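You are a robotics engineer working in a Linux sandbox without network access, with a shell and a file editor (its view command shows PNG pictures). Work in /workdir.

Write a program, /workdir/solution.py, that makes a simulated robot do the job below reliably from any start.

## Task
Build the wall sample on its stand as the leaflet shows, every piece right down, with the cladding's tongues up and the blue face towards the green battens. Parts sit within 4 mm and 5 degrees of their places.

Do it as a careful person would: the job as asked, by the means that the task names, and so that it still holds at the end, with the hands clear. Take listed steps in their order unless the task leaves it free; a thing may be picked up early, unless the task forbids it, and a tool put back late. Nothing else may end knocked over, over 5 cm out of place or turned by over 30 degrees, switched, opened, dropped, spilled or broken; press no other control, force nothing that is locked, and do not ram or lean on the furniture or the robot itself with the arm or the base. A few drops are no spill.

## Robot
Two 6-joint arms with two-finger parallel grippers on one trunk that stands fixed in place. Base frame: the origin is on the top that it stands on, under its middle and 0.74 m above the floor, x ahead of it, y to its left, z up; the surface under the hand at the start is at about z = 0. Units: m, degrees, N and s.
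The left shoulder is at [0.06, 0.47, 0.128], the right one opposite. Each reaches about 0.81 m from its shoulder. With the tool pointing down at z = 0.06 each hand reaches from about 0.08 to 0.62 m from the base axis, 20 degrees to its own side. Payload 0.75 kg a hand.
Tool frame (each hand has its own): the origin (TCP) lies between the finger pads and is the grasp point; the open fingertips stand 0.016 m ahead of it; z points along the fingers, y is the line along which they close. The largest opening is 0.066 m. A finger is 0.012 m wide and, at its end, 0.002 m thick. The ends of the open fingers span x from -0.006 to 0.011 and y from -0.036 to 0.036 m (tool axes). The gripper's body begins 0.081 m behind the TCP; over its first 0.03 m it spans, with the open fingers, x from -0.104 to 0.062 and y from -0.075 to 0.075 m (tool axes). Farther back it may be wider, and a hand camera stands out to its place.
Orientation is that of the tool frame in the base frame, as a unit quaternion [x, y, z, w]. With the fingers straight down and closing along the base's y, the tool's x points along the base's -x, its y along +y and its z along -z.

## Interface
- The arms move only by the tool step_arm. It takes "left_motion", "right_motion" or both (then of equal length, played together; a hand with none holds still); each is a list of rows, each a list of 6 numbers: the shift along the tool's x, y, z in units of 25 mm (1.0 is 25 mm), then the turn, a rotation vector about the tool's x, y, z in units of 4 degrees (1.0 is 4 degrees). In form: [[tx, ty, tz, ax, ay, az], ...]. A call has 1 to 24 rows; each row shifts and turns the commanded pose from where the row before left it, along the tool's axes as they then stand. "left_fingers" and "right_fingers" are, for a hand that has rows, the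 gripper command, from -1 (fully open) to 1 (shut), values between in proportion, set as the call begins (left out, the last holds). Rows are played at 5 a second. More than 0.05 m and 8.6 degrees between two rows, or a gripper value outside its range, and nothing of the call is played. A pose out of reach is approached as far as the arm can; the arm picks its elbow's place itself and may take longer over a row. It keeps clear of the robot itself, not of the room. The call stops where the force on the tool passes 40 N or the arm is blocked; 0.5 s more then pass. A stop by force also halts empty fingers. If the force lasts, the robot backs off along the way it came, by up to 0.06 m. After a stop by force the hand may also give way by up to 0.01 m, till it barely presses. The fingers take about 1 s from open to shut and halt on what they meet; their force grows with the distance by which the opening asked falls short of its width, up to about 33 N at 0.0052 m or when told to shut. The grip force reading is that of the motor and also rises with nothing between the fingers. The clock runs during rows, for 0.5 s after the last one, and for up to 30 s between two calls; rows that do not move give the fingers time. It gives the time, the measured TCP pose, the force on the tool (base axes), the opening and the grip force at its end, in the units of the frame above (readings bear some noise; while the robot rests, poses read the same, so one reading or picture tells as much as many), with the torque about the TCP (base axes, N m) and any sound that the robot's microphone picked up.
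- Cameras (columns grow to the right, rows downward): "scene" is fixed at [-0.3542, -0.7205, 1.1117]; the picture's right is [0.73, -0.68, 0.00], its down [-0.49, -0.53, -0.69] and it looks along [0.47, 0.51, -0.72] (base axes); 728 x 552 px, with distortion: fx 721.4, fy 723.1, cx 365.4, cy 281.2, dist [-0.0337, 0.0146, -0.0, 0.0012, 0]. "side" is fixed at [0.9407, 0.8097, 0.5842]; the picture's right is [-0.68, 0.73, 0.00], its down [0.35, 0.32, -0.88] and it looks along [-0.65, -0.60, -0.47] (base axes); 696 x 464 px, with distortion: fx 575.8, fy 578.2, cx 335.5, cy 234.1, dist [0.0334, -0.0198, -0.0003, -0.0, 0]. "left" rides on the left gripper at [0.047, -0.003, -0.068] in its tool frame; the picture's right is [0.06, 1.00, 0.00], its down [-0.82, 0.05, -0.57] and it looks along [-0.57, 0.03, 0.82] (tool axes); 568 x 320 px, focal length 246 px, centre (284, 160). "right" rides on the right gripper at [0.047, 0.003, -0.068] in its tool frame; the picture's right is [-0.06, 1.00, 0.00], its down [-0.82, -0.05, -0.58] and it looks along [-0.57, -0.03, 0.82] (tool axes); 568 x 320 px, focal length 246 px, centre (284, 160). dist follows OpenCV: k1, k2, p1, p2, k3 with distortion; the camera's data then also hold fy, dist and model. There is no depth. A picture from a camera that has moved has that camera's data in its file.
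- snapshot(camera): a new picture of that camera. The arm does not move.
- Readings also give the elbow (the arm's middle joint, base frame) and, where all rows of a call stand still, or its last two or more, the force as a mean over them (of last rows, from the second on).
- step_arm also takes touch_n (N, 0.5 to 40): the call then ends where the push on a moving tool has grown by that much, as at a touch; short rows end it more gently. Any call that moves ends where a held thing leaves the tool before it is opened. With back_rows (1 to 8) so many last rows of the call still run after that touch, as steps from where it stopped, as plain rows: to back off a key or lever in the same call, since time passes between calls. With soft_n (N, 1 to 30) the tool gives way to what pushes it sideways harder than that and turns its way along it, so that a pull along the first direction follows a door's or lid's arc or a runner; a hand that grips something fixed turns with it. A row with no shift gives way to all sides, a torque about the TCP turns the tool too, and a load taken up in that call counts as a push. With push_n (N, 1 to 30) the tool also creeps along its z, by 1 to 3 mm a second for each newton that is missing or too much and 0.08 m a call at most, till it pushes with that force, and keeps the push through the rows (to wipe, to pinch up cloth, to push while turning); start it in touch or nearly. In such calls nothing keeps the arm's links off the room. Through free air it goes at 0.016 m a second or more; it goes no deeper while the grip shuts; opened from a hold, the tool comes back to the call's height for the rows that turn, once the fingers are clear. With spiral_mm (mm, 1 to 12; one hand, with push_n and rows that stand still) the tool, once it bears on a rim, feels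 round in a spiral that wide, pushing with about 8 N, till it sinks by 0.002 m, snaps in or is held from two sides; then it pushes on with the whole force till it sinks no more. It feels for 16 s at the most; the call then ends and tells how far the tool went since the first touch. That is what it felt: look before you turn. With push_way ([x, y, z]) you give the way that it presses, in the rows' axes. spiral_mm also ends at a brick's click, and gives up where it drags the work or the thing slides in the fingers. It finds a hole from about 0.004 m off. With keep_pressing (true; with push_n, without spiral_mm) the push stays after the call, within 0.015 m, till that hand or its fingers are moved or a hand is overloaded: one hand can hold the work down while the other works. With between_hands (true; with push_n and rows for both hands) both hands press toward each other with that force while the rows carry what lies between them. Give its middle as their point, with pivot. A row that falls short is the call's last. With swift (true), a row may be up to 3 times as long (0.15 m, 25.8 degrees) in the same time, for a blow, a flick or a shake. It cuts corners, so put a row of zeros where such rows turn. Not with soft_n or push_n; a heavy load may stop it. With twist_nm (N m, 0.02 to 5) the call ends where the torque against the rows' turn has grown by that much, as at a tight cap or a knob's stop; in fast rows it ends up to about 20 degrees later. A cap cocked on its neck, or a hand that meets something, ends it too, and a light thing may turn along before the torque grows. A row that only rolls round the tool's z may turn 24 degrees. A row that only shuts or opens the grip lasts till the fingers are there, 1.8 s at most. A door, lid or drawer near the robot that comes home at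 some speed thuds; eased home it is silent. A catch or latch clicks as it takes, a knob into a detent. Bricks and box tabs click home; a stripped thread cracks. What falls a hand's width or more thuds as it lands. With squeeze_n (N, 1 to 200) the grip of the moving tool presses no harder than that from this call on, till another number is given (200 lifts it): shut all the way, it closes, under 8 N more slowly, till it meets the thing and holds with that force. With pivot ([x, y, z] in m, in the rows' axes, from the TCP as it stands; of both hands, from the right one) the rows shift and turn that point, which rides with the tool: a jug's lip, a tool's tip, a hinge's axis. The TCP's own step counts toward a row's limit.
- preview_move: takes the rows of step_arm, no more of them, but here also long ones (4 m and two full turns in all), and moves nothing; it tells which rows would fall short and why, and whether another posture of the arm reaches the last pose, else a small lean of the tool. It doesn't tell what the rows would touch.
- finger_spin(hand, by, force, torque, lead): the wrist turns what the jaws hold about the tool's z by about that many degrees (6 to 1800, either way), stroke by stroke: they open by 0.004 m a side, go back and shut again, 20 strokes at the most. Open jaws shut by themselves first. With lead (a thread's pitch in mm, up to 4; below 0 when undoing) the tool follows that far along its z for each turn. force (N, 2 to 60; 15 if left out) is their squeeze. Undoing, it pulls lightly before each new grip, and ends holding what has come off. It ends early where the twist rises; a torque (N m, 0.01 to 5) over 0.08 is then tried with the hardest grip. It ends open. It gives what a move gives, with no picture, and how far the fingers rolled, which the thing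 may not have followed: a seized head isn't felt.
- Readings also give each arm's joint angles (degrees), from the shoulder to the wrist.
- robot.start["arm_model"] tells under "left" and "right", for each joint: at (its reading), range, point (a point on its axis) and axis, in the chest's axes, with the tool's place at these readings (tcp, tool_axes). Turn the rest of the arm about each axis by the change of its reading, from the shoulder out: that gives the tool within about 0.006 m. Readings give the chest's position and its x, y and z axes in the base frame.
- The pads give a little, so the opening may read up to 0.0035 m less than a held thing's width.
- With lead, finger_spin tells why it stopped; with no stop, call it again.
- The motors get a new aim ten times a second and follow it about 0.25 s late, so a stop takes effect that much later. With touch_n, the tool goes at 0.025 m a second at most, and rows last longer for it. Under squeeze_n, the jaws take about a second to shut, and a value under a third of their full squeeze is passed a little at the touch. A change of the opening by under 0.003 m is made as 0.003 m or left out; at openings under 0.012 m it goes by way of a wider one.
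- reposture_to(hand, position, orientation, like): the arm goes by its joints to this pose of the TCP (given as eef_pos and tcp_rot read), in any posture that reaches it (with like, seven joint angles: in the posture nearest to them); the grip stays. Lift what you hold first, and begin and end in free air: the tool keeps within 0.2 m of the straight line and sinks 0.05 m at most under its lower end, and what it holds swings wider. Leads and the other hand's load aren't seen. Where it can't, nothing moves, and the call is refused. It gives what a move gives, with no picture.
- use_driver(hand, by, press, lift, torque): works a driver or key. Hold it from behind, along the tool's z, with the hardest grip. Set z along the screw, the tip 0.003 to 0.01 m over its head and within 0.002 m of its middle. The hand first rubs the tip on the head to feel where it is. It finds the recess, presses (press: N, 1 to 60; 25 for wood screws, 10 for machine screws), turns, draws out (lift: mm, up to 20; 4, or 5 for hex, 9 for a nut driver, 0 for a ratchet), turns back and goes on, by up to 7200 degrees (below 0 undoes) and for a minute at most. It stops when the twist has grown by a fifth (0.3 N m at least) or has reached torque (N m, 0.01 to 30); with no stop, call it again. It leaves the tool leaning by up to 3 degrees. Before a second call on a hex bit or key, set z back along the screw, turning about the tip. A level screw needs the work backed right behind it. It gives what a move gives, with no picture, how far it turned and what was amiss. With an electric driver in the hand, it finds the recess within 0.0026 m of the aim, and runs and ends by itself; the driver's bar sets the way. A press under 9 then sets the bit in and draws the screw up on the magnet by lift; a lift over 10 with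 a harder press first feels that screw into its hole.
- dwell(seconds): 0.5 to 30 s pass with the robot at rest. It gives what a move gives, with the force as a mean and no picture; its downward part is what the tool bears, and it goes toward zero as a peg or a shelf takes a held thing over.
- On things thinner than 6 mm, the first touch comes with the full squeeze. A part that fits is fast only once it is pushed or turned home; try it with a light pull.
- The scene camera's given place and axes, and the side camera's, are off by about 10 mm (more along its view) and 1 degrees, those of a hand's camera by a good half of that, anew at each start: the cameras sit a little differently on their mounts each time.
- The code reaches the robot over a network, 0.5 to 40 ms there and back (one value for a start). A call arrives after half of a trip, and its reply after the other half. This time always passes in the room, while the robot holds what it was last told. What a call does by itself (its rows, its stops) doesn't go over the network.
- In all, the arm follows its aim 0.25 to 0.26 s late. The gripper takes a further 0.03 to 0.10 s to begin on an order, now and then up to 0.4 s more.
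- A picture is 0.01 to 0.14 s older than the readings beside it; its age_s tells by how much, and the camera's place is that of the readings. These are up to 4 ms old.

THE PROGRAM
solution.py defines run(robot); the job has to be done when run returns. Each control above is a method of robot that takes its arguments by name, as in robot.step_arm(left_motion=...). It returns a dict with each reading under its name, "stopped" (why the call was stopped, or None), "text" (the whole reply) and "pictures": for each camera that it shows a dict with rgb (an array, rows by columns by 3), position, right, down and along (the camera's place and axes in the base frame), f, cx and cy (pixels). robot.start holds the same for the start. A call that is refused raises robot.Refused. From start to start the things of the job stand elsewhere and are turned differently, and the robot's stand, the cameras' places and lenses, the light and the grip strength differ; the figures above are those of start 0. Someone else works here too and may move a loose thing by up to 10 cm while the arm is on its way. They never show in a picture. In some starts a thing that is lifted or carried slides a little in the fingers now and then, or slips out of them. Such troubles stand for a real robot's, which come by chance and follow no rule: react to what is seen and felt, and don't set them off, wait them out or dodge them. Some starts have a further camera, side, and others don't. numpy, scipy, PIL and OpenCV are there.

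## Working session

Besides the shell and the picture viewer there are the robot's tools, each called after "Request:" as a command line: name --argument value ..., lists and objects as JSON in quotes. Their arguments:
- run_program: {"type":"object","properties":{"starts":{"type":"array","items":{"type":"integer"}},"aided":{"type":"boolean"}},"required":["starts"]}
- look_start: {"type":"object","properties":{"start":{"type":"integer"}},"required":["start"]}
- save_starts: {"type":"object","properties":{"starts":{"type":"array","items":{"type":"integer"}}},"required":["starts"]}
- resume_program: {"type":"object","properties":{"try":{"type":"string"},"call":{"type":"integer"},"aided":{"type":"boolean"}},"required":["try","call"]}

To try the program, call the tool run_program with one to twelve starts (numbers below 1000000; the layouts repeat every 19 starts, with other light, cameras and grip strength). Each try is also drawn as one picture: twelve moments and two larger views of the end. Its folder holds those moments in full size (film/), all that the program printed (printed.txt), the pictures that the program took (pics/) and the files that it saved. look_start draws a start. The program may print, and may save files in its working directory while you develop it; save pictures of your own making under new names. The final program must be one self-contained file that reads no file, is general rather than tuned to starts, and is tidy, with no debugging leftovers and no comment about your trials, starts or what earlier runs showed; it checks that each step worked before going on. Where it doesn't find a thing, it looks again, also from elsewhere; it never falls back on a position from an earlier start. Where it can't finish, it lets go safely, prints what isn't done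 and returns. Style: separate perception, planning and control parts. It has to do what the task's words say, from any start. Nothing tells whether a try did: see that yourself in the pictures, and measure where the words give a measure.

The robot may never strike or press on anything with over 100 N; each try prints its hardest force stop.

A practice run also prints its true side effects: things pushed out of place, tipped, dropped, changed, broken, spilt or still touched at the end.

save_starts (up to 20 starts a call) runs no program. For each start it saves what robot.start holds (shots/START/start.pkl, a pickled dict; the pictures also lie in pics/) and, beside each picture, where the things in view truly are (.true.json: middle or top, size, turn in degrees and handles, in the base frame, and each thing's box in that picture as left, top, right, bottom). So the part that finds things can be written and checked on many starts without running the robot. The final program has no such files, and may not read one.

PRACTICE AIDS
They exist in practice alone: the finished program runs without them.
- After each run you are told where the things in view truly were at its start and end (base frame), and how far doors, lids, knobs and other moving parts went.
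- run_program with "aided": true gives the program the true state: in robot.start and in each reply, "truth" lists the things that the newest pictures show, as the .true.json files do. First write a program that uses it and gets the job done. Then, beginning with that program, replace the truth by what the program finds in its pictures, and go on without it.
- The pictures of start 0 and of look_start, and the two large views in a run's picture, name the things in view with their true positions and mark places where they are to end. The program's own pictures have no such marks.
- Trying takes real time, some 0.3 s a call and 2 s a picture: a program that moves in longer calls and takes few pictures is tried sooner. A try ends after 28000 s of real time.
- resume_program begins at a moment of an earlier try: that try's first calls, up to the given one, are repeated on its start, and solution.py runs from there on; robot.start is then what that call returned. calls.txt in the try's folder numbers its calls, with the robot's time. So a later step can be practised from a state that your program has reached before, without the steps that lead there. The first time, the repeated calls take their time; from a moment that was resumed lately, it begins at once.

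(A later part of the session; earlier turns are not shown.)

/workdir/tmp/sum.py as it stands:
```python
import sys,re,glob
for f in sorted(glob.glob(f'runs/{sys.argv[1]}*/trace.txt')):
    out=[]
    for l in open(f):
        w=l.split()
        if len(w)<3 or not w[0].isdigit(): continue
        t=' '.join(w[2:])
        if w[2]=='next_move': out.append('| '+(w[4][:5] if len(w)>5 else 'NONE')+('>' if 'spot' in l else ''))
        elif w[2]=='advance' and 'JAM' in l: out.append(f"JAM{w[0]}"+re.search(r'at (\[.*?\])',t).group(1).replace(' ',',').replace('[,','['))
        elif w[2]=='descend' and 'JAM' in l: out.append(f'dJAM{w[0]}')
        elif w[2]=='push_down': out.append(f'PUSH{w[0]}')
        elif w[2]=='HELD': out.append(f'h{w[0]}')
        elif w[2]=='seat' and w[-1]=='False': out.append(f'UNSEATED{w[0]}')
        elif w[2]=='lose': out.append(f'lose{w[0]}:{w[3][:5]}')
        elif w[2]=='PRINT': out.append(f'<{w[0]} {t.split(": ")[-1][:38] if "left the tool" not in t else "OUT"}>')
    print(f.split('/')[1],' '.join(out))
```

```bash
cd /workdir && python3 tmp/sum.py 020 && cat tmp/tr.sh && tmp/tr.sh runs/020_start46 940 1130 190 2>/dev/null | grep -v "see " | head -170
```

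```text
020_start40 | plast | stran | cladd | cladd> | cladd | cladd | batte | batte | fibre | insul> | insul | stud | stud | top> | top <956 PRINT The wall sample is built.>
020_start41 | plast | stran | cladd | cladd | cladd | batte JAM445[48.,-44.1,32.1,0.2,1.4,-0.1] | batte | fibre | insul> | insul | stud | stud | top> | top <953 PRINT The wall sample is built.>
020_start43 | plast | stran | cladd | cladd | cladd | batte | batte | fibre | insul> | insul | stud | stud | top> | top <865 PRINT The wall sample is built.>
020_start44 | plast | stran | cladd | cladd h280 | cladd | batte | batte | fibre | insul | stud | stud> | stud | top> | top <924 PRINT The wall sample is built.>
020_start46 | plast> | plast | stran | cladd> | cladd | cladd> | cladd | cladd> | cladd | batte | batte> | batte | fibre | insul | stud | stud | top> <974 the right arm fell short.> lose974:top | top> dJAM1018 <1018 the fingers met something.> lose1018:top | top> | top <1115 the right arm does not reach.> <1115 there is no room to set it down.> <1115 there is no room to set it down.> <1115 there is no room to set it down.> <1115 there is no room to set it down.> <1115 top plate.> dJAM1124
020_start48 | plast | stran h175 | cladd | cladd <286 OUT> lose289:cladd UNSEATED289 | cladd | cladd | batte | batte | fibre | insul> | insul | stud | stud | top> | top <934 PRINT The wall sample is built.>
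020_start49 | plast | stran> | stran | cladd | cladd | cladd | batte> h417 h422 | batte | batte h497 | batte h527 | batte lose550:batte <550 the fingers did not close on it.> | batte JAM617[47.1,45.,31.2,0.1,1.1,-0.,] JAM639[47.4,45.1,31.3,0.,1.1,-0.1] | fibre> | fibre | insul | stud | stud | top <1083 PRINT The wall sample is built.>
020_start50 | plast | stran | cladd | cladd | cladd> | cladd | batte | batte | fibre | insul> | insul | stud | stud | top> | top <879 PRINT The wall sample is built.>
020_start51 | plast | stran | cladd | cladd | cladd | batte | batte> | batte JAM512[46.5,44.9,32.1,0.1,1.3,-0.3] | fibre> | fibre | insul | stud | stud> | stud | top <947 PRINT The wall sample is built.>
020_start53 | plast | stran | cladd | cladd> | cladd | cladd> | cladd | batte | batte | fibre | insul | stud | stud | top> | top <888 PRINT The wall sample is built.>
020_start54 | plast | stran | cladd | cladd | cladd | batte> | batte JAM453[44.4,-42.9,33.9,0.7,-0.2,0.4] JAM477[44.7,-43.1,32.2,0.6,-0.,0.2] | batte | fibre> | fibre | insul | stud | stud | top <958 PRINT The wall sample is built.>
020_start56 | plast> | plast | stran JAM205[-65.,1.,29.3,-1.5,-0.2,-0.3] JAM247[-65.1,0.5,32.6,-4.,-0.2,-0.3] | cladd | cladd | cladd | batte> | batte | batte | fibre <641 it is not where it was.> lose641:fibre | fibre | insul | stud | stud | top <1018 PRINT The wall sample is built.>
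#!/bin/bash
# tr.sh run from to
awk -v a=$2 -v b=$3 '$1>=a && $1<=b' /workdir/runs/$1/trace.txt | sed -E 's/^ *([0-9]+) +[0-9]+ +/\1 /; s/follow -> //; s/ +/ /g; s/\[ /[/g' | cut -c1-${4:-130}
```

```bash
cd /workdir && tmp/tr.sh 020_start46 940 1130 170 | head -230
```

```text
941 see l stand n121 q 0.75/0.75 d [-0. -0. 0.1 -0. 0. 0. ] 
941 see r stud n61 q 0.52/0.53 d [0.2 0.4 0. 0. -0.1 -0. ] err[0.6 0.4 -0.7] yaw-0.3 tilt 0.2/0
941 see l stud n46 q 0.82/0.82 d [0. -0.1 -0.1 0. -0. -0.1] err[0.6 0.3 -0.7] yaw-0.3 tilt 0.2/0
941 advance stud [-24. 53.5 87. ]->[-24. 53.5 74. ] roll0
942 rT n1 e[1.1 0.2 0.4] dq[-1 2 -5 0 5 0] F[-2 -1 0]
943 rT n1 e[-0.1 -0.1 3.4] dq[-1 -1 -5 3 6 -3] F[5 11 4]
944 see l stand n117 q 0.74/0.74 d [-0. 0.2 0. -0. 0. -0. ] 
944 see l stud n49 q 0.81/0.82 d [0. -0.2 0.3 -0. -0. -0.1] err[0.6 0.3 -1.3] yaw-0.8 tilt 0.2/0
944 advance -> ok at [-23.8 53.6 77.7 0.1 -0.1 0.2] err[0.6 0.3 -1.3] yaw-0.8 tilt 0.2/0
944 advance stud [-23.8 53.6 77.7]->[-23.8 53.6 64. ] roll0
945 rT n1 e[-0.1 0.6 2.2] dq[0 -1 -2 2 0 -2] F[2 2 4]
946 rT n1 e[0.1 0.5 2.7] dq[0 -1 -2 1 1 1] F[1 2 3]
947 see l stand n117 q 0.74/0.74 d [-0. -0.1 0. -0. 0. 0. ] 
947 see l stud n51 q 0.78/0.80 d [-1.8 0.2 -0.1 0. 0.7 -0. ] err[0.8 0.6 -0.5] yaw-1.1 tilt 0.4/1
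947 advance -> ok at [-24.3 53.8 66.5 0.1 0.4 -0.1] err[0.8 0.6 -0.5] yaw-1.1 tilt 0.4/1
947 release 
947 press 
948 rT n1 e[0.3 0.7 4.5] dq[0 1 -11 -1 10 2] F[2 1 8]
949 rT n1 e[-0.4 -0.4 0.2] dq[0 0 -2 -1 4 1] F[-4 -6 -7] q[63 13 84 10 58 -24]
950 see l stand n117 q 0.77/0.77 d [0. 0.2 -0. 0. 0. -0. ] 
950 see l stud n48 q 0.84/0.84 d [0.3 0.1 0.1 0. -0.1 -0. ] err[0.8 0.8 -1.2] yaw-1.1 tilt 0.6/1
950 let_go 
951 fingers -> 23.0 reads 23.4 force 0.0
951 back_off 
952 rT n1 e[-0.2 -0.1 2.5] dq[0 -1 -3 0 3 -2] F[-1 0 -7]
953 r n3 e[0.5 -0.7 1.6] dq[0 -1 -2 -1 3 2] F[-5 -11 -6]
953 seat stud
955 find_released 
955 see l stand n117 q 0.76/0.76 d [-0.1 0.1 -0.1 0. 0. 0. ] 
955 see l stud n69 q 0.77 d [-0.1 -0. -0. -0.2 0.1 -0.1] err[0.4 0. -0.8] yaw-1.0 tilt 0.1/0
955 see r stud n38 q 0.67 d [0.4 -0.7 0.7 -0. -0.1 0.1] err[0.3 -0.1 -0.8] yaw-0.9 tilt 0.0/0
955 find_released -> merit 0.60 off [-0.5 0.5 0.2 -0. -0. 0.1] err[0.3 -0.1 -0.8] yaw-0.9 tilt 0.0/0
955 seat -> True
955 next_move -> top plate right w58 lean60 cost26 at[130.4 -303.8 27.7] grasp[0. 45. 28.] spot[542.3 -261.4 76. ]
955 take 
956 l n1 e[1.9 0.6 -6.1] dq[25 6 9 -22 -2 14] F[2 -3 -5] q[23 -34 96 -2 115 1]
957 fingers -> 66.0 reads 66.0 force 0.1
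958 r n1 e[0.6 -3.9 2.1] dq[-14 -8 4 8 0 -12] F[4 5 6] q[39 -24 96 24 105 -81]
959 r n1 e[-0.1 0.6 -0.2] dq[1 1 0 1 -1 -2] F[1 2 3] q[22 -14 134 39 107 -138]
961 r n2 e[0.6 0.6 0.6] dq[1 -1 -2 1 0 4] F[2 0 3]
963 rT n1 e[-0.1 0.4 1. ] dq[0 -1 0 2 2 3] F[1 0 4]
964 rT n1 e[-0.4 0.5 1.3] dq[1 -2 0 2 2 3] F[3 1 4]
965 rT n1 e[0.2 1. 1.1] dq[0 -2 -1 3 1 6] F[1 0 4]
966 rT n1 e[0.2 0.5 0.6] dq[0 -1 0 2 0 0] F[2 1 4]
967 rT n1 e[0.6 1. 0.2] dq[1 0 -1 2 -1 2] F[2 0 4]
968 rT n1 e[0.9 1. 0.6] dq[1 1 -2 2 1 2] F[2 0 4]
969 rT n1 e[0.6 0.6 0.9] dq[1 -1 -2 1 2 3] F[3 1 3]
970 rT n1 e[1.1 0.8 -0.2] dq[1 3 -3 0 0 2] F[2 1 4]
971 rT n1 e[1.5 1.9 1.1] dq[1 0 -3 3 2 4] F[2 -1 4]
972 rT n1 e[0.3 1.2 1.4] dq[2 -2 -2 2 3 3] F[2 2 3]
973 rT n1 e[1.1 1.4 1.9] dq[2 -4 -2 2 3 3] F[2 0 4]
974 follow raised Setback('the right arm fell short')
974 descend raised Setback('the right arm fell short')
974 take raised Setback('the right arm fell short')
974 PRINT Trying the top plate again: the right arm fell short.
974 recover 
974 lose top plate
974 back_off 
975 rT n1 e[-1.4 -0.7 -1.9] dq[2 6 0 -2 -1 -6] F[0 0 -7]
976 r n9 e[-2.7 -1.7 -2. ] dq[-1 1 7 -2 1 -9] F[-1 0 -5]
978 tour 
979 r n1 e[0.1 -1.1 -1.7] dq[-4 2 3 0 1 -2] F[1 0 -5] q[5 -28 118 26 115 -76]
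981 r n1 e[0.2 -1.4 -0.7] dq[-11 3 0 6 2 -9] F[0 2 -6] q[-21 -35 95 1 115 -1]
983 l n1 e[-0.7 -1.1 -8.8] dq[-7 2 15 12 -3 2] F[-10 11 -10] q[-46 19 42 -13 119 83]
986 l n1 e[-1.4 0.8 -1. ] dq[-9 -4 5 9 -4 0] F[3 -5 8] q[-72 -21 72 -25 105 -90]
988 l n1 e[-0.4 2.2 -2.5] dq[23 4 3 -13 2 15] F[4 0 6] q[22 -35 95 -1 115 2]
989 r n1 e[0.8 0.6 -0.6] dq[2 2 -1 0 1 2] F[-7 1 -9] q[-15 -11 78 -1 117 -81]
991 r n1 e[0.7 -0.4 -1.6] dq[1 4 -3 -3 4 -3] F[-11 -2 -10] q[9 8 55 14 112 -84]
993 r n1 e[0.2 2.4 -2.8] dq[7 6 -5 -12 2 1] F[-11 -12 -13] q[46 20 41 13 119 -83]
995 r n1 e[-1.1 -0.6 -0.1] dq[5 -5 5 -4 -4 5] F[4 3 6] q[59 -26 94 -16 108 -48]
997 r n1 e[0.6 0.6 -0.9] dq[4 -1 2 -6 -4 3] F[3 -2 -6] q[68 -38 88 23 105 65]
998 see l stand n39 q 0.66/0.66 d [0.5 1. -0.1 0.1 -0.1 0. ] 
998 see l stand n90 q 0.59/0.60 d [-0.2 0.6 -0.3 0. -0. -0. ] 
998 see l rack n19 q 0.52/0.55 d [-0. 0. -0.1 -0. -0. -0. ] 
998 see r stand n18 q 0.71/0.71 d [0.1 0.5 0.1 0. -0. 0. ] 
998 see r leafle n34 q 0.39/0.50 d [-0.2 -0.4 -0.1 -0. 0. 0. ] 
998 see r stand n55 q 0.54/0.53 d [-0.5 0.7 -0.3 0.1 0. 0. ] 
998 see r leafle n47 q 0.37/0.41 d [0.3 -0.7 -0.6 -0.1 -0. 0. ] 
998 see r stand n40 q 0.61/0.64 d [0.2 -0.8 -0.2 -0. -0. -0.1] 
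998 see r stand n59 q 0.75/0.76 d [0.4 -0.6 0.7 -0.1 -0.1 -0. ] 
998 see r leafle n27 q 0.54/0.54 d [-0.2 0.5 1. 0.1 0. -0. ] 
998 see r rack n25 q 0.64/0.69 d [0.2 -0.6 0.8 -0.1 -0. -0. ] 
998 see r stand n78 q 0.59/0.61 d [0.4 1.1 0.3 0. -0. 0.1] 
998 see r leafle n26 q 0.48/0.52 d [-0.9 -1.2 0.1 -0.1 0. 0.1] 
998 see r rack n16 q 0.85/0.88 d [0.5 1.6 0.5 0. -0. 0.1] 
998 search 7
998 search -> missing []
998 next_move -> top plate right w58 lean60 cost29 at[130.7 -303.6 28. ] grasp[0. 45. 28.] spot[541.7 -292.4 76. ]
998 take 
999 fingers -> 66.0 reads 66.0 force 0.2
1001 r n1 e[-0.9 1.3 1.8] dq[3 0 -2 4 1 4] F[0 2 4] q[31 -20 120 42 110 -81]
1002 r n1 e[-0.2 0. -0.2] dq[-1 0 1 1 0 -2] F[0 2 5] q[22 -14 134 39 107 -138]
1004 r n2 e[0.3 0. -0.4] dq[-1 2 0 0 0 -1] F[3 1 3]
1006 rT n1 e[0.6 0.5 0.5] dq[1 0 -2 0 0 1] F[2 0 4]
1007 rT n1 e[0.7 0.4 1.2] dq[2 -1 -4 -1 2 6] F[1 1 3]
1008 rT n1 e[0.9 0.2 0.6] dq[2 -2 -3 -2 0 3] F[3 1 4]
1009 rT n1 e[-0.6 -0.3 1. ] dq[0 -4 1 0 1 2] F[1 1 3]
1010 rT n1 e[0.1 -0. 0.6] dq[0 -4 1 0 -1 4] F[2 1 4]
1011 rT n1 e[-0.4 -0.3 0.4] dq[0 -3 1 -1 0 4] F[2 0 4]
1012 rT n1 e[1.1 0.7 1.4] dq[1 -4 -2 0 1 7] F[2 0 4]
1013 rT n1 e[1.3 1.4 0.8] dq[1 -1 -3 2 0 4] F[1 -1 4]
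1014 rT n1 e[1.2 0.9 0.9] dq[1 -2 -2 0 1 5] F[1 0 3]
1015 rT n1 e[1. 0.7 1.6] dq[1 -4 -2 0 2 5] F[2 2 4]
1016 rT n1 e[1.6 0.8 1.5] dq[1 -5 -2 0 2 3] F[2 1 4]
1017 rT n1 e[2. 2.3 8. ] dq[1 -18 -3 2 13 17] F[0 2 6]
1018 rT n1 e[2.9 3.3 11.9] dq[0 -26 -4 4 19 20] F[4 5 7]
1018 descend -> JAM
1018 take raised Setback('the fingers met something')
1018 PRINT Trying the top plate again: the fingers met something.
1018 recover 
1018 lose top plate
1018 back_off 
1019 rT n1 e[3.9 2. 10.3] dq[0 -20 -9 -1 19 19] F[-2 0 -7]
1020 r n9 e[1.3 1.8 9.8] dq[2 -11 -14 5 12 20] F[-1 1 -6]
1022 tour 
1023 r n1 e[-0.3 0.2 -0.8] dq[-3 1 2 3 1 -5] F[0 1 -6] q[3 -32 109 21 114 -72]
1024 r n1 e[-1. -0.1 0.1] dq[-5 0 0 3 2 -2] F[-1 1 -4] q[-21 -35 95 0 115 0]
1026 l n1 e[-0.3 -3.2 -6.3] dq[-7 10 -3 9 5 -3] F[-10 10 -10] q[-46 20 41 -13 120 83]
1029 l n1 e[-2.4 2.1 0.1] dq[-9 -7 6 8 -5 -2] F[4 -4 8] q[-72 -22 73 -25 105 -90]
1031 l n1 e[0.7 1.8 -4.7] dq[19 4 7 -12 -1 12] F[5 0 7] q[22 -35 96 -1 115 1]
1032 r n1 e[1.4 -1. -0.8] dq[0 3 -2 -1 0 2] F[-8 1 -9] q[-15 -11 78 -1 117 -81]
1034 r n1 e[0.6 2.5 -1.7] dq[5 7 -7 -3 6 0] F[-11 -3 -10] q[10 9 54 14 113 -84]
1036 r n1 e[0.7 2.6 -1.8] dq[5 8 -11 -8 5 4] F[-11 -11 -12] q[46 20 40 13 119 -83]
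1038 r n1 e[-2.4 -1.5 -0.8] dq[5 -11 10 -2 -7 6] F[5 4 7] q[58 -26 95 -16 107 -47]
1040 r n1 e[-0.5 -0.7 -0.1] dq[6 1 -2 -6 2 3] F[2 -2 -6] q[69 -38 88 23 105 65]
1041 see l stand n34 q 0.68/0.68 d [-0. -0.8 0.1 -0.1 0. 0. ] 
1041 see l stand n87 q 0.63/0.61 d [0.1 0.2 -0.3 0. -0. 0. ] 
1041 see l rack n19 q 0.54/0.56 d [0.1 -0. -0.1 -0. -0. -0. ] 
1041 see r stand n18 q 0.71/0.71 d [0.3 0.8 0.3 0. -0. 0.1] 
1041 see r leafle n34 q 0.40/0.44 d [-0.8 -1. 0.2 -0. 0. 0.1] 
1041 see r stand n54 q 0.51/0.52 d [-0.3 0.8 -0. 0.1 0. 0. ] 
1041 see r leafle n49 q 0.36/0.42 d [0.2 -0.8 -0.5 -0.1 -0. 0. ] 
1041 see r stand n41 q 0.63/0.64 d [0.2 -0.9 -0.2 -0. -0. -0.1] 
1041 see r stand n59 q 0.76/0.76 d [0.3 -0.9 0.7 -0.1 -0.1 -0.1] 
1041 see r leafle n26 q 0.51/0.53 d [0.1 0.9 1.1 0.1 0.1 -0.1] 
1041 see r rack n25 q 0.69/0.74 d [0.1 -1.1 0.9 -0.1 -0. -0.1] 
1041 see r stand n78 q 0.58/0.58 d [0.7 0.8 0.7 -0. -0.1 0.1] 
1041 see r leafle n25 q 0.47/0.50 d [-1.4 -0.8 0.8 -0. 0.1 0.1] 
1041 see r rack n17 q 0.83/0.83 d [0.8 1.4 1. -0. -0.1 0.1] 
1041 search 7
1041 search -> missing []
1041 next_move -> top plate right w58 lean60 cost32 at[131.3 -302.3 28. ] grasp[0. 45. 28.] spot[546.5 -342.8 76. ]
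1041 take 
1042 fingers -> 66.0 reads 66.0 force 0.1
1044 r n1 e[1.1 0.3 0.2] dq[-4 3 -1 3 2 -1] F[1 4 3] q[34 -21 120 36 108 -89]
1045 r n1 e[0.4 0.7 0.4] dq[2 -1 -2 0 -1 2] F[2 1 4] q[23 -13 134 39 106 -139]
1047 r n2 e[-0.9 0.7 0.3] dq[3 -1 0 1 -1 0] F[1 2 4]
1049 r n1 e[-0.7 0.3 -0.1] dq[1 0 1 1 0 -1] F[-3 1 2]
1050 rT n1 e[0.3 -0.3 0.2] dq[-2 1 0 1 2 -3] F[1 1 3]
1051 rT n1 e[-0.1 -0.3 0.8] dq[-2 0 0 1 3 -1] F[1 0 5]
1052 rT n1 e[0.1 -0.1 -0.2] dq[-1 2 0 1 1 -2] F[2 0 4]
1053 rT n1 e[0.2 -0.2 0.2] dq[-1 1 0 0 1 0] F[2 0 4]
1054 rT n1 e[0. 0. 0.3] dq[1 1 -2 -1 2 1] F[1 0 4]
1055 rT n1 e[-0.5 0.2 0.9] dq[1 0 -1 0 3 1] F[2 2 5]
1056 rT n1 e[0.3 0.6 1. ] dq[-1 0 -1 2 2 2] F[1 1 4]
1057 rT n1 e[-0.3 0.2 0.7] dq[-1 -1 1 2 1 -3] F[0 -1 3]
1058 rT n1 e[-0.1 0.8 1.5] dq[1 -4 0 2 1 1] F[2 0 4]
1059 rT n1 e[0. 0.6 1. ] dq[0 -1 0 2 2 -2] F[2 2 4]
1060 rT n1 e[-0.6 0.5 0. ] dq[-1 -1 3 4 -2 -2] F[2 2 4]
1061 rT n1 e[1.6 3.2 0.9] dq[0 0 -1 9 0 -2] F[-4 -1 4]
1062 see r top pl n59 q 0.81/0.81 d [-0.2 1. 0.2 -0.4 -0.1 0. ] err[1.6 3. 1.1] yaw-0.4 tilt 0.3/0
1063 r n1 e[2.8 2.8 0.3] dq[-2 6 -5 7 4 -4] F[1 0 -1]
1064 r n1 e[2.8 2.8 0.3] dq[-2 6 -5 7 4 -4] F[1 0 0]
1065 r n1 e[2.8 2.8 0.3] dq[-2 6 -5 7 4 -4] F[1 0 0]
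1066 r n1 e[2.8 2.8 0.2] dq[-2 7 -5 7 4 -5] F[1 1 0]
1067 fingers -> 0.0 reads 57.4 force 29.1
1067 grip -> slid [-0.6 0. 1.3 0. 0.6 -0. ]
1067 back_off 
1068 rT n1 e[1.1 -1. -0.6] dq[0 0 -2 -5 -1 2] F[-1 -1 -7]
1069 r n10 e[-0.9 -1.3 -2.2] dq[2 1 2 -5 -2 -1] F[-1 0 -8]
1070 see r top pl n57 q 0.79/0.79 d [-0.5 -0.7 -0.1 -0.3 0.1 0.2] err[2.9 2.7 0.7] yaw-2.3 tilt 0.3/0
1070 set_down 
1071 r n1 e[0.4 -1.5 -1.9] dq[-5 -1 4 -1 1 -5] F[0 -3 -6] q[27 -31 119 48 107 -91]
1072 r n1 e[-0.6 -0.4 -2.7] dq[-2 4 0 2 5 -2] F[-8 0 -5] q[11 -4 97 37 81 37]
1073 r n1 e[-0.2 2.6 -0.8] dq[2 1 0 3 -1 2] F[-12 -1 -3] q[2 15 90 27 65 112]
1074 see r top pl n57 q 0.77/0.81 d [-0. 0.4 -0.3 -0. -0. 0. ] err[-2. 4.7 0.3] yaw-0.3 tilt 90.0/90
1075 r n2 e[0.7 0.2 1.7] dq[-1 1 -5 1 5 3] F[2 0 3]
1075 press 
1076 rT n1 e[2.4 0.2 5.3] dq[-1 -2 -6 4 2 5] F[5 -1 9]
1077 rT n1 e[-0.8 0.3 0.3] dq[0 0 -1 1 4 -2] F[-4 -1 -4] q[2 17 93 29 60 109]
1077 let_go 
1078 fingers -> 66.0 reads 66.0 force 0.1
1078 back_off 
1079 rT n1 e[-0.9 0.8 0.6] dq[0 -1 2 4 1 -3] F[0 0 -6]
1080 r n5 e[-1.1 0.7 0.3] dq[0 -1 2 2 1 -3] F[0 0 -6]
1081 see r top pl n40 q 0.71/0.72 d [2. 1.3 1.6 0.1 0.1 0.1] err[-2.6 4.1 -1.3] yaw-0.3 tilt 89.8/90
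1081 next_move -> top plate right w58 lean69 cost7 at[538.7 -362.5 76.1] grasp[0. 0. 21.] 
1081 take 
1082 fingers -> 66.0 reads 66.0 force 0.1
1084 r n1 e[0.2 -1.8 0.6] dq[-2 -3 2 -1 -3 2] F[10 0 3] q[-4 0 94 50 76 12]
1086 r n1 e[0.1 2.2 0.8] dq[3 0 -2 0 0 1] F[2 0 4] q[-8 13 104 77 65 -109]
1087 see r leafle n58 q 0.29/0.35 d [-0.2 -1.1 -1. -0.1 0. 0. ] 
1087 see r top pl n18 q 0.16/0.41 d [-2.1 -0.3 -9.4 -0.8 1.5 0.4] err[6.6 1.4 -0.5] yaw1.2 tilt 89.1/90
1088 r n2 e[0.7 0.2 -0.8] dq[0 3 -2 -1 1 -1] F[0 -2 4]
1089 see r top pl n84 q 0.75/0.79 d [-0.2 1.1 8. -0.3 3.3 -0.5] err[-1. 3.8 0.7] yaw4.5 tilt 88.9/90
1090 r n1 e[0.6 -0.5 -0.2] dq[0 1 -2 -1 0 3] F[-10 2 -1]
1091 rT n1 e[0.1 -0.1 1.3] dq[0 -1 0 1 1 -1] F[2 0 3]
1092 rT n1 e[0.5 -0.5 0. ] dq[-1 0 1 2 -1 -2] F[3 -1 4]
1093 rT n1 e[-0.4 -0.3 -2.2] dq[-1 2 3 4 0 -6] F[-6 0 2]
1094 rT n1 e[0.7 0.6 0.1] dq[1 1 -2 0 1 1] F[2 -1 4]
1095 rT n1 e[1. 0.8 0.1] dq[1 3 -3 2 3 -1] F[0 0 4]
1096 rT n1 e[1.5 1. 0.6] dq[1 3 -4 1 2 0] F[2 -1 4]
1097 rT n1 e[1.3 0.9 0.7] dq[1 2 -4 1 2 2] F[2 -1 3]
1098 rT n1 e[1. 0.5 0.8] dq[1 1 -3 0 1 3] F[2 0 4]
1099 rT n1 e[1.9 0.4 1.5] dq[0 2 -5 -1 2 4] F[2 1 4]
1100 rT n1 e[2.7 0.1 1.3] dq[0 3 -6 2 2 1] F[2 0 4]
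1101 see r top pl n49 q 0.71/0.75 d [0.7 0.7 1.1 0. -0.4 0.1] err[-2.2 3.7 1.1] yaw4.1 tilt 88.8/90
1102 r n1 e[3.1 1.2 2. ] dq[1 3 -7 4 2 -2] F[10 -1 -5]
1103 r n1 e[-0.2 -0.1 -0.3] dq[-1 1 -2 -2 3 4] F[10 -2 -5]
1104 fingers -> 0.0 reads 57.9 force 28.8
1104 grip -> slid [-0.6 -0. 0.6 0. -0.2 0. ]
1104 back_off 
1105 rT n1 e[0. -0.3 -2.7] dq[0 3 2 3 -2 -2] F[0 1 -8]
1106 r n2 e[-1. -0.9 -3.2] dq[-1 1 3 -1 -2 -1] F[-2 1 -7]
1107 see r stand n43 q 0.60/0.60 d [0.2 0.6 1. 0.1 -0.1 -0.2] 
1107 see r top pl n55 q 0.73/0.74 d [-1. -0.3 0.5 0.7 -0.1 0.4] err[-1.3 2. 0.5] yaw3.9 tilt 89.1/90
1107 insert 
1108 r n1 e[-0.4 0.6 -4.9] dq[5 1 3 -12 -3 4] F[-1 -1 -6] q[26 16 69 37 84 -101]
1109 r n1 e[-1.2 2.1 0.6] dq[5 2 -5 -6 1 2] F[-11 -14 -13] q[55 26 41 -4 106 -108]
1110 r n1 e[-0.7 1.7 -0.3] dq[3 11 -18 -6 9 -5] F[-6 -16 -8] q[69 42 23 -25 111 -112]
1110 post_observer 
1111 fingers -> 66.0 reads 66.0 force 0.1
1113 l n1 e[-1.1 1.6 -3.3] dq[-2 -1 1 11 1 -4] F[0 1 2] q[-31 -14 114 -57 68 -4]
1115 see l stand n123 q 0.66/0.66 d [-0.6 0.1 1.2 0. 0.2 0. ] 
1115 see r top pl n54 q 0.55/0.78 d [1. 0.3 0.3 -0.2 -0.4 0. ] err[0. 0.4 0.1] yaw-0.7 tilt 0.5/4
1115 see l top pl n45 q 0.61/0.61 d [0.8 -0.4 -0.2 0.4 -2.1 -0.1] err[0.3 -0. -0. ] yaw-0.8 tilt 2.2/4
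1115 insert raised Setback('the right arm does not reach')
1115 PRINT Trying the top plate again: the right arm does not reach.
1115 recover 
1115 back_off 
```

```bash
cd /workdir && cat src/55_route.py && sed -n 150,257p src/10_geometry.py
```

```text
# ---- Routes --------------------------------------------------------------------------

HAND_POINTS = np.array([[0, 0, 0.016], [-0.1, 0, -0.1], [0, 0.075, -0.08], [0, -0.075, -0.08]])


def clearance(arm, q, carried, obstacles, enough=0.06):
    """Least distance of the arm in postures q (n, 6), with the boxes that its tool carries, from anything."""
    frames = arm.frames(q)
    placed = carried.at(frames[-1])
    least = np.minimum.reduce([placed.bottom(), placed.gap(Boxes.join([obstacles, arm.foot(), arm.foot()[[-1]].grown(0.012)]), enough),
                               arm.links(q).gap(obstacles, enough)])
    outer = carried[carried.poses[:, 2, 3] > -0.15]
    folded = np.minimum(outer.at(inverse(frames[1]) @ frames[-1]).gap(UPPER_ARM, 0.03) - 0.012,
                        outer.at(inverse(frames[3]) @ frames[-1]).gap(LOWER_ARM, 0.03) - 0.004)
    return np.where(folded < 0, np.minimum(least, folded), least)


def travel(arm, a, b):
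    """How far the hand's farthest-moving point goes between postures."""
    return norm(transform(arm.pose(a), HAND_POINTS) - transform(arm.pose(b), HAND_POINTS)).max(-1)


def rise(arm, tool, carried, obstacles, wanted):
    """How far the tool has to back off for the wanted clearance, or for the most that is within reach."""
    distances = np.arange(0, 0.2, 0.005)
    q = arm.solve(backed_off(tool, distances))
    gaps = np.minimum(clearance(arm, q, carried, obstacles), wanted)
    slack, jump = arm.slack(q), np.abs(np.diff(q, axis=0, prepend=q[:1])).max(1)
    passable = (slack > min(slack[0], DEG) - 0.1 * DEG) & (gaps > min(gaps[0], 0.003) - 0.004) & (jump < 12 * DEG)
    return distances[np.argmax(np.where(np.logical_and.accumulate(passable), gaps + 1e-3 * distances * (gaps < wanted), -1))]


def postures_between(arm, start, goal, rng, count=16):
    """Random postures along the way, most of them raised."""
    vias = start + np.clip(rng.uniform(-0.4, 1.4, (count, 1)), 0, 1) * (goal - start)
    change = rng.normal([0, -18, 0, 0, 0, 0], [9, 16, 14, 8, 6, 8], (count, 6)) * DEG * rng.uniform(0.15, 1.3, (count, 1))
    change[:, 4] -= change[:, 1] + change[:, 2]
    return np.clip(vias + change, *arm.range)


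def postures_near(arm, q, rng, count=40):
    """Random postures that lead out of a tight spot, mostly upward and within the plane of the pads."""
    size = rng.uniform(0.3, 1.5, (count, 1))
    motions = rng.normal(0, spread([90, 15, 20], [10, 18, 6]) * size)
    near = arm.solve(raised(size[:, 0] * rng.uniform(0, 0.14, count)) @ arm.pose(q) @ [pose_of(motion) for motion in motions])
    return near[(arm.slack(near) > 0) & (np.abs(near - q).max(1) < 70 * DEG)][:count // 4]


def route(arm, start, goal, carried, obstacles, rng, floor=0.0):
    """Postures that lead from start to goal in straight joint moves, as high and wide of things as can be.

    The clearance that is asked for tapers to what the two ends themselves have.
    """
    ends = np.array([start, goal])
    end_gap = clearance(arm, ends, carried, obstacles)
    end_height = carried.at(arm.pose(ends)).bottom()
    for margin, height, taper, rounds in ((0.04, 0.2, 0.2, 3), (0.028, 0, 0.1, 10), (0.018, 0, 0.05, 25), (0.01, 0, 0.02, 50)):
        def free(q):
            away = travel(arm, q[:, None], ends)
            high = carried.at(arm.pose(q)).bottom() >= np.minimum(max(height, floor), (end_height + 2 * taper * away).min(1)) - 0.004
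            return high & (arm.slack(q) >= min(arm.slack(ends).min(), 0) - DEG) & (clearance(arm, q, carried, obstacles, margin) >= np.minimum(margin, (end_gap + taper * away).min(1)) - 0.002)

        def is_open(a, b):
            line = np.linspace(a, b, int(sweep(a, b) / margin * 1.5) + 4)
            return free(line[2::5]).all() and free(line).all()

        def targets():
            q = np.concatenate([postures_between(arm, start, goal, rng), *[postures_near(arm, end, rng) for end in ends]])
            return rng.permutation(q[free(q)])[:10]

        if is_open(start, goal):
            return ends[1:]
        path = join_trees(ends, targets, free, is_open, margin, rounds, rng)
        if path is not None:
            for _ in range(4):
                path = shortened(path[::-1], is_open)
            return path[1:]
    return None


def sweep(a, b):
    """A bound on how far the arm or its load moves between postures."""
    return norm((b - a) * [0.6, 0.6, 0.5, 0.35, 0.35, 0.15])


def join_trees(ends, targets, free, is_open, spacing, rounds, rng):
    """Grows a tree of free postures from each end, towards random targets and each other, until they meet."""
    trees = [[[end]] for end in ends]  # each node is kept as the way that leads to it
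    for _ in range(rounds):
        aims = targets()
        for tree, other in (trees, trees[::-1]):
            nodes, goals = np.array([way[-1] for way in tree]), np.r_[aims, [way[-1] for way in other[-3:]]]
            parents = sweep(nodes[:, None], goals).argmin(0)
            reach = np.minimum(1, 10 * spacing / (sweep(nodes[parents], goals) + 1e-9))[:, None]
            lines = nodes[parents] + np.linspace(0.1, 1, 10)[:, None, None] * reach * (goals - nodes[parents])
            steps = np.logical_and.accumulate(free(lines.reshape(-1, 6)).reshape(10, -1)).sum(0)
            tree += [tree[parent] + [lines[count - 1 - (count < 10), i]] for i, (parent, count) in enumerate(zip(parents, steps)) if count > 1]
        apart = sweep(np.array([way[-1] for way in trees[0]])[:, None], np.array([way[-1] for way in trees[1]]))
        for pair in rng.permutation(np.argsort(apart, axis=None)[:40])[:6]:
            out, back = (tree[i] for tree, i in zip(trees, np.unravel_index(pair, apart.shape)))
            if is_open(out[-1], back[-1]):
                return np.array(out + back[::-1])
    return None


def shortened(path, is_open):
    """The path with its corners cut wherever that is free."""
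    path = np.concatenate([np.linspace(a, b, int(sweep(a, b) / 0.12) + 2)[:-1] for a, b in zip(path, path[1:])] + [path[-1:]])
    corners = [0]
    while corners[-1] < len(path) - 1:
        here = corners[-1]
        corners.append(next(i for i in range(len(path) - 1, here, -1) if i == here + 1 or is_open(path[here], path[i])))
    return path[corners]


        start = self.local(points)
        ray = self.local(eye[None]) - start + 1e-12
        middle, reach = -start / ray, self.halves.T[..., None] / np.abs(ray)
        enter, leave = (middle - reach).max(0), (middle + reach).min(0)
        return ((leave > np.maximum(enter, 0)) & (enter < 1)).any(0)

    def gap(self, others, enough=0.06):
        """Least separation from the other boxes (negative in overlap), for each leading index."""
        mine = self.poses.reshape(-1, len(self.halves), 4, 4)
        outside = np.maximum(np.abs(others.local(mine[..., :3, 3].reshape(-1, 3))) - others.halves.T[..., None], 0)
        rough = np.square(outside).sum(0).reshape(len(others.halves), len(mine), len(self.halves))
        other, case, box = np.nonzero(rough < (norm(self.halves) + enough) ** 2)
        gaps = separation(inverse(others.poses)[other] @ mine[case, box], others.halves[other], self.halves[box])
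        least = np.full(len(mine), enough)
        np.minimum.at(least, case, gaps)
        return least.reshape(self.poses.shape[:-3])


def separation(poses, half_a, half_b):
    """Separating-axis distance between boxes at the origin and boxes at poses."""
    rotation, offset = poses[:, :3, :3], poses[:, :3, 3]
    size = np.abs(rotation)
    face_a = np.abs(offset) - half_a - (size * half_b[:, None]).sum(2)
    face_b = np.abs((rotation * offset[..., None]).sum(1)) - half_b - (size * half_a[..., None]).sum(1)
    i, j = [1, 2, 0], [2, 0, 1]
    across = (np.abs(offset[:, j, None] * rotation[:, i] - offset[:, i, None] * rotation[:, j])
              - half_a[:, i, None] * size[:, j] - half_a[:, j, None] * size[:, i]
              - half_b[:, None, i] * size[:, :, j] - half_b[:, None, j] * size[:, :, i])
    across = (across - 1e-6) / np.sqrt(np.maximum(1 - size ** 2, 1e-12))
    return np.maximum(np.maximum(face_a, face_b).max(1), across.max((1, 2)))


# ---- The arms ------------------------------------------------------------------------

HANDS = ("left", "right")
ELBOW = np.array([0.06, 0, 0.3])
FOREARM, WRIST_TO_TCP = 0.3, 0.2
FULL_OPENING = 0.066
JOINT_RANGE = np.array([[-62, 76], [-85, 68], [22, 156], [-150, 150], [15, 121], [-166, 166]]) * DEG
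FOLD, MOST_FOLD = np.array([0, 0, 1, 0, 0.19, 0]), 160.5 * DEG  # elbow and wrist together bring the hand to the shoulder

ARM_FOOT = Boxes.of((-100, 100, -100, 100, -128, -104), (-210, -60, -60, 60, -128, -70), (-70, 70, -70, 70, -104, 35))
UPPER_ARM = Boxes.of((-28, 28, -45, 45, 40, 270), (-28, 90, -45, 45, 270, 330))
LOWER_ARM = Boxes.of((-32, 32, -38, 38, -25, 262))
PALM = Boxes.of((-25, 25, -75, 75, -100, -72), (25, 62, -11, 11, -92, -69), (-110, -25, -27, 27, -138, -88),
                (-35, 35, -35, 35, -230, -100))
FINGER = ((-7, 10, 4.5, 6, 16), (-10, 11, 7.5, -2, 6), (-14, 14, 11, -10, -2), (-18, 18, 15, -21, -10),
          (-22, 22, 19, -32, -21), (-25, 25, 22, -50, -32), (-29, 29, 26, -72, -50))
MAST = Boxes.of((-55, 48, -48, 48, 0, 90), (-120, 25, -30, 30, 90, 330), (-260, -25, -90, 90, 330, 900))


def finger_boxes(opening):
    half = opening / 2 / MM
    return Boxes.of(*[(x0, x1, side * half, side * (half + thick), z0, z1)
                      for x0, x1, thick, z0, z1 in FINGER for side in (-1, 1)])


def hand_boxes(opening):
    return Boxes.join([finger_boxes(opening), PALM])


def link_frames(shoulder, q):
    """Frames after each joint, the last one moved on to the TCP, for joint angles (..., 6)."""
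    waist = shift(shoulder) @ turn(Z, q[..., 0])
    upper = waist @ turn(Y, q[..., 1])
    elbow = upper @ shift(ELBOW) @ turn(Y, q[..., 2])
    lower = elbow @ turn(Z, q[..., 3])
    wrist = lower @ raised(FOREARM) @ turn(Y, q[..., 4])
    return waist, upper, elbow, lower, wrist, wrist @ turn(Z, q[..., 5]) @ raised(WRIST_TO_TCP)


def joint_angles(shoulder, tool):
    """Inverse kinematics, elbow up; a pose out of reach gives an elbow outside JOINT_RANGE."""
    wrist = tool[..., :3, 3] - WRIST_TO_TCP * tool[..., :3, 2] - shoulder
    upper, crook = norm(ELBOW), np.arctan2(ELBOW[0], ELBOW[2])
    bend = np.arccos(np.clip((norm(wrist) ** 2 - upper ** 2 - FOREARM ** 2) / (2 * upper * FOREARM), -1, 1))
    lean = (np.arctan2(norm(wrist[..., :2]), wrist[..., 2])
            - np.arctan2(FOREARM * np.sin(bend), upper + FOREARM * np.cos(bend)))
    waist = np.arctan2(wrist[..., 1], wrist[..., 0])
    rest = turn(Y, -lean - bend) @ turn(Z, -waist) @ tool
    return np.stack([waist, lean - crook, bend + crook, np.arctan2(rest[..., 1, 2], rest[..., 0, 2]),
                     np.arccos(np.clip(rest[..., 2, 2], -1, 1)), np.arctan2(rest[..., 2, 1], -rest[..., 2, 0])], -1)


def backed_off(tools, distances):
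    """Tool poses (..., distances, 4, 4) moved as nearly upward as the plane of the pads allows."""
    closing = tools[..., :3, 1]
    up = [0, 0, 1] - closing * closing[..., 2:]
    return shift((up / np.maximum(norm(up)[..., None], 0.1))[..., None, :] * np.c_[distances]) @ tools[..., None, :, :]


def mirrored(hand, q):
    """The posture of this hand that mirrors a posture of the right one."""
    return q * [-1, 1, 1, -1, 1, -1] if hand == "left" else q


def read_pose(reply, hand):
    pose = shift(reply[f"{hand}_eef_pos"])
    pose[:3, :3] = Rotation.from_quat(reply[f"{hand}_tcp_rot"]).as_matrix()
    return pose


def camera_pose(picture):
    pose = shift(picture["position"])
    pose[:3, :3] = Rotation.from_matrix(np.c_[picture["right"], picture["down"], picture["along"]]).as_matrix()
    return pose
```

```bash
cd /workdir && tmp/tr.sh 020_start46 1115 1130 170 | grep -v " see " | head -60; sed -n 1,150p src/10_geometry.py | head -60; cat src/30_belief.py
```

```text
1115 insert raised Setback('the right arm does not reach')
1115 PRINT Trying the top plate again: the right arm does not reach.
1115 recover 
1115 back_off 
1115 PRINT Freeing the right hand again: there is no room to set it down.
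1115 back_off 
1115 PRINT Freeing the right hand again: there is no room to set it down.
1115 back_off 
1115 PRINT Freeing the right hand again: there is no room to set it down.
1115 back_off 
1115 PRINT Freeing the right hand again: there is no room to set it down.
1115 recover raised Unfinished('the top plate could not be set down')
1115 PRINT Not done, as the top plate could not be set down. Still to be fitted: top plate.
1116 l n1 e[-0.3 -0.4 -3.1] dq[11 -2 7 -10 -3 8] F[2 -3 -6] q[21 -35 96 -1 115 1]
1117 rT n1 e[-1.1 0. -0.6] dq[1 -1 2 1 0 0] F[9 23 8]
1118 rT n1 e[0. -0.1 -0.8] dq[-1 1 -1 2 1 0] F[9 23 7]
1119 rT n1 e[-0.3 -2.2 7.3] dq[-1 -6 -3 1 4 0] F[7 18 9]
1120 rT n1 e[0.2 -1. -5.2] dq[-1 1 7 2 -2 5] F[-5 -17 -7]
1121 rT n1 e[0.8 -0.8 -0.5] dq[-1 2 -2 1 3 2] F[8 20 6]
1122 rT n1 e[0.4 -2.3 4. ] dq[-1 -4 0 0 3 0] F[8 17 8]
1123 rT n1 e[0.3 -2.8 13.2] dq[0 -13 -2 -3 4 1] F[7 14 11]
1124 rT n2 e[0.5 -2.7 15.3] dq[1 -14 -2 -6 3 0] F[-1 -4 13]
1124 descend -> JAM
1124 let_go 
1125 fingers -> 66.0 reads 65.8 force 0.0
1125 back_off 
1126 rT n1 e[-0.6 -0.3 0.5] dq[0 1 -4 1 5 3] F[-6 -17 -7]
1127 r n4 e[-0.7 0. 0.9] dq[1 -3 4 1 -3 1] F[-5 -11 -4]
1129 r n1 e[-3.3 -7. -4.6] dq[-55 -1 11 24 -1 -38] F[4 0 6] q[-26 -35 96 2 115 -4]
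"""Builds the wall sample on its stand, using both arms and their hand cameras.

The file has five parts:
  models      poses, boxes, the shapes of the things and the arms' kinematics
  perception  finds the things by colour, then tracks their edges and calibrates the arms on them
  planning    grasps, regrasps on the table, viewpoints and collision-free routes
  control     moves the soft joints to where they are wanted
  job         the leaflet's steps, each one checked before the next
Lengths are in metres and angles in radians; tables of dimensions are in millimetres and degrees.
"""
from contextlib import suppress
from copy import copy
from dataclasses import dataclass, replace
from functools import cache

import cv2
import numpy as np
from scipy.ndimage import maximum_filter
from scipy.spatial.transform import Rotation

MM = 1e-3
DEG = np.pi / 180
X, Y, Z = 0, 1, 2


# ======================================================================================
# Models
# ======================================================================================

def shift(offset):
    """Poses that only translate; like turn(), it takes whole arrays."""
    offset = np.asarray(offset, float)
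    pose = np.tile(np.eye(4), offset.shape[:-1] + (1, 1))
    pose[..., :3, 3] = offset
    return pose


def turn(axis, angle):
    angle = np.asarray(angle, float)
    i, j = (axis + 1) % 3, (axis + 2) % 3
    pose = np.tile(np.eye(4), angle.shape + (1, 1))
    pose[..., i, i] = pose[..., j, j] = np.cos(angle)
    pose[..., j, i] = np.sin(angle)
    pose[..., i, j] = -np.sin(angle)
    return pose


def raised(height):
    return shift(np.multiply.outer(height, [0, 0, 1]))


def inverse(pose):
    result = np.zeros_like(pose)
    result[..., :3, :3] = pose[..., :3, :3].swapaxes(-1, -2)
    result[..., :3, 3:] = -result[..., :3, :3] @ pose[..., :3, 3:]
    result[..., 3, 3] = 1
    return result


def transform(pose, points):
# ======================================================================================
# Perception
# ======================================================================================

class Belief:
    """One Gaussian over everything that is uncertain: arm errors and the poses of things."""

    def __init__(self):
        self.mean, self.cov = np.zeros(0), np.zeros((0, 0))

    def add(self, sigma):
        slot = len(self.mean) + np.arange(len(sigma))
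        self.mean, self.cov = np.pad(self.mean, (0, len(sigma))), np.pad(self.cov, (0, len(sigma)))
        self.fade(slot, sigma)
        return slot

    def drop(self, slot):
        """Takes back the numbers that were added last."""
        self.mean, self.cov = self.mean[:slot[0]], self.cov[:slot[0], :slot[0]]

    def fade(self, slot, sigma, keep=0.0):
        """Keeps a share of what is known of these numbers and adds new uncertainty."""
        self.mean[slot] *= keep
        self.cov[slot] *= keep
        self.cov[:, slot] *= keep
        self.cov[slot, slot] += np.square(sigma)


class ArmModel:
    """Where an arm and its camera truly are, given the joint angles that its motors read."""

    OFFSET = np.array([1.5, 1.2, 1.2, 2.5, 2.5, 2.5]) * DEG
    DRIFT = np.array([0.07, 0.07, 0.1, 0.12, 0.12, 0.1]) * DEG
    LOAD_FLEX = np.array([0, 0.1, 0.2, 0.2, 0.2, 0.1]) * DEG
    BASE = np.array([1.5, 1.5, 1.0]) * MM
    MOUNT = spread(5, 0.7)

    def __init__(self, start, hand, belief):
        self.hand, self.belief = hand, belief
        self.shoulder = np.add(start["arm_model"][hand]["point"][1], start["chest position"])
        self.range = np.sort(mirrored(hand, JOINT_RANGE.T), 0)
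        self.nominal_mount = inverse(read_pose(start, hand)) @ camera_pose(start["pictures"][hand])
        self.offset, self.drift, self.base, self.mount = map(belief.add, (self.OFFSET, self.DRIFT, self.BASE, self.MOUNT))
        self.read(start)
        self.seen_at, self.table_shade = self.q, None
        self.troubles = []  # postures in which a step went wrong

    def read(self, reply):
        self.q = joint_angles(self.shoulder, read_pose(reply, self.hand))
        self.opening = reply[f"{self.hand}_gripper_width"]

    def errors(self):
        mean = self.belief.mean
        return self.shoulder + mean[self.base], mean[self.offset] + mean[self.drift]

    def frames(self, q=None):
        shoulder, offset = self.errors()
        return link_frames(shoulder, (self.q if q is None else q) + offset)

    def pose(self, q=None):
        return self.frames(q)[-1]

    def camera_mount(self):
        return self.nominal_mount @ pose_of(self.belief.mean[self.mount])

    def solve(self, tool):
        """The joint readings at which the tool truly has this pose."""
        shoulder, offset = self.errors()
        return joint_angles(shoulder, tool) - offset

    def slack(self, q):
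        """How far the nearest joint is from the end of its range."""
        return np.minimum(np.minimum(q - self.range[0], self.range[1] - q).min(-1), MOST_FOLD - q @ FOLD)

    def links(self, q=None):
        frames = self.frames(q)
        return Boxes.join([UPPER_ARM.at(frames[1]), LOWER_ARM.at(frames[3])])

    def foot(self):
        return ARM_FOOT.at(shift(self.shoulder))

    def boxes(self, q=None):
        return Boxes.join([self.links(q), hand_boxes(self.opening).at(self.pose(q))])

    def jacobian(self, q=None):
        """The twist of the tool for a change of each uncertain number."""
        result = np.zeros((6, len(self.belief.mean)))
        axes = [adjoint(frame)[:, 3 + axis] for frame, axis in zip(self.frames(q), (Z, Y, Y, Z, Y, Z))]
        result[:, self.offset] = result[:, self.drift] = np.transpose(axes)
        result[:3, self.base] = np.eye(3)
        return result

    def moved_to(self, q):
        """The part of the error that depends on posture fades as the posture changes."""
        keep = np.exp(-norm(q - self.seen_at) / 0.6)
        self.belief.fade(self.drift, self.DRIFT * np.sqrt(1 - keep ** 2), keep)
        self.seen_at = q

    def load_changed(self):
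        self.belief.fade(self.drift, self.LOAD_FLEX, 0.5)


class Body:
    """A thing whose pose is tracked, on the table or relative to a carrier (a hand or the stand)."""

    def __init__(self, kind, belief, pose, sigma):
        self.kind, self.belief = kind, belief
        self.slot = belief.add(sigma)
        self.put(pose, sigma)

    def put(self, pose, sigma, carrier=None, pivot=None):
        """Starts afresh from this pose; sigma holds in the axes of pivot (the thing's footing if left out)."""
        pivot = self.kind.footing(pose) if pivot is None else pivot
        self.carrier = carrier
        self.pivot = pivot if carrier is None else inverse(carrier.pose()) @ pivot
        self.rest = inverse(pivot) @ pose
        self.belief.fade(self.slot, sigma)

    def frame(self):
        local = self.pivot @ pose_of(self.belief.mean[self.slot])
        return local if self.carrier is None else self.carrier.pose() @ local

    def pose(self):
        return self.frame() @ self.rest

    def on_carrier(self):
        return inverse(self.carrier.pose()) @ self.pose()

    def boxes(self):
        return self.kind.solid.at(self.pose())

    def underside(self):
        """The four lower corners, in the carrier's axes."""
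        return transform(self.on_carrier(), self.kind.boxes.corners()[0, ::2])

    def jacobian(self):
        result = np.zeros((6, len(self.belief.mean))) if self.carrier is None else self.carrier.jacobian()
        result[:, self.slot] = adjoint(self.frame())
        return result

    def loosen(self, sigma):
        self.belief.fade(self.slot, sigma, 1.0)
```

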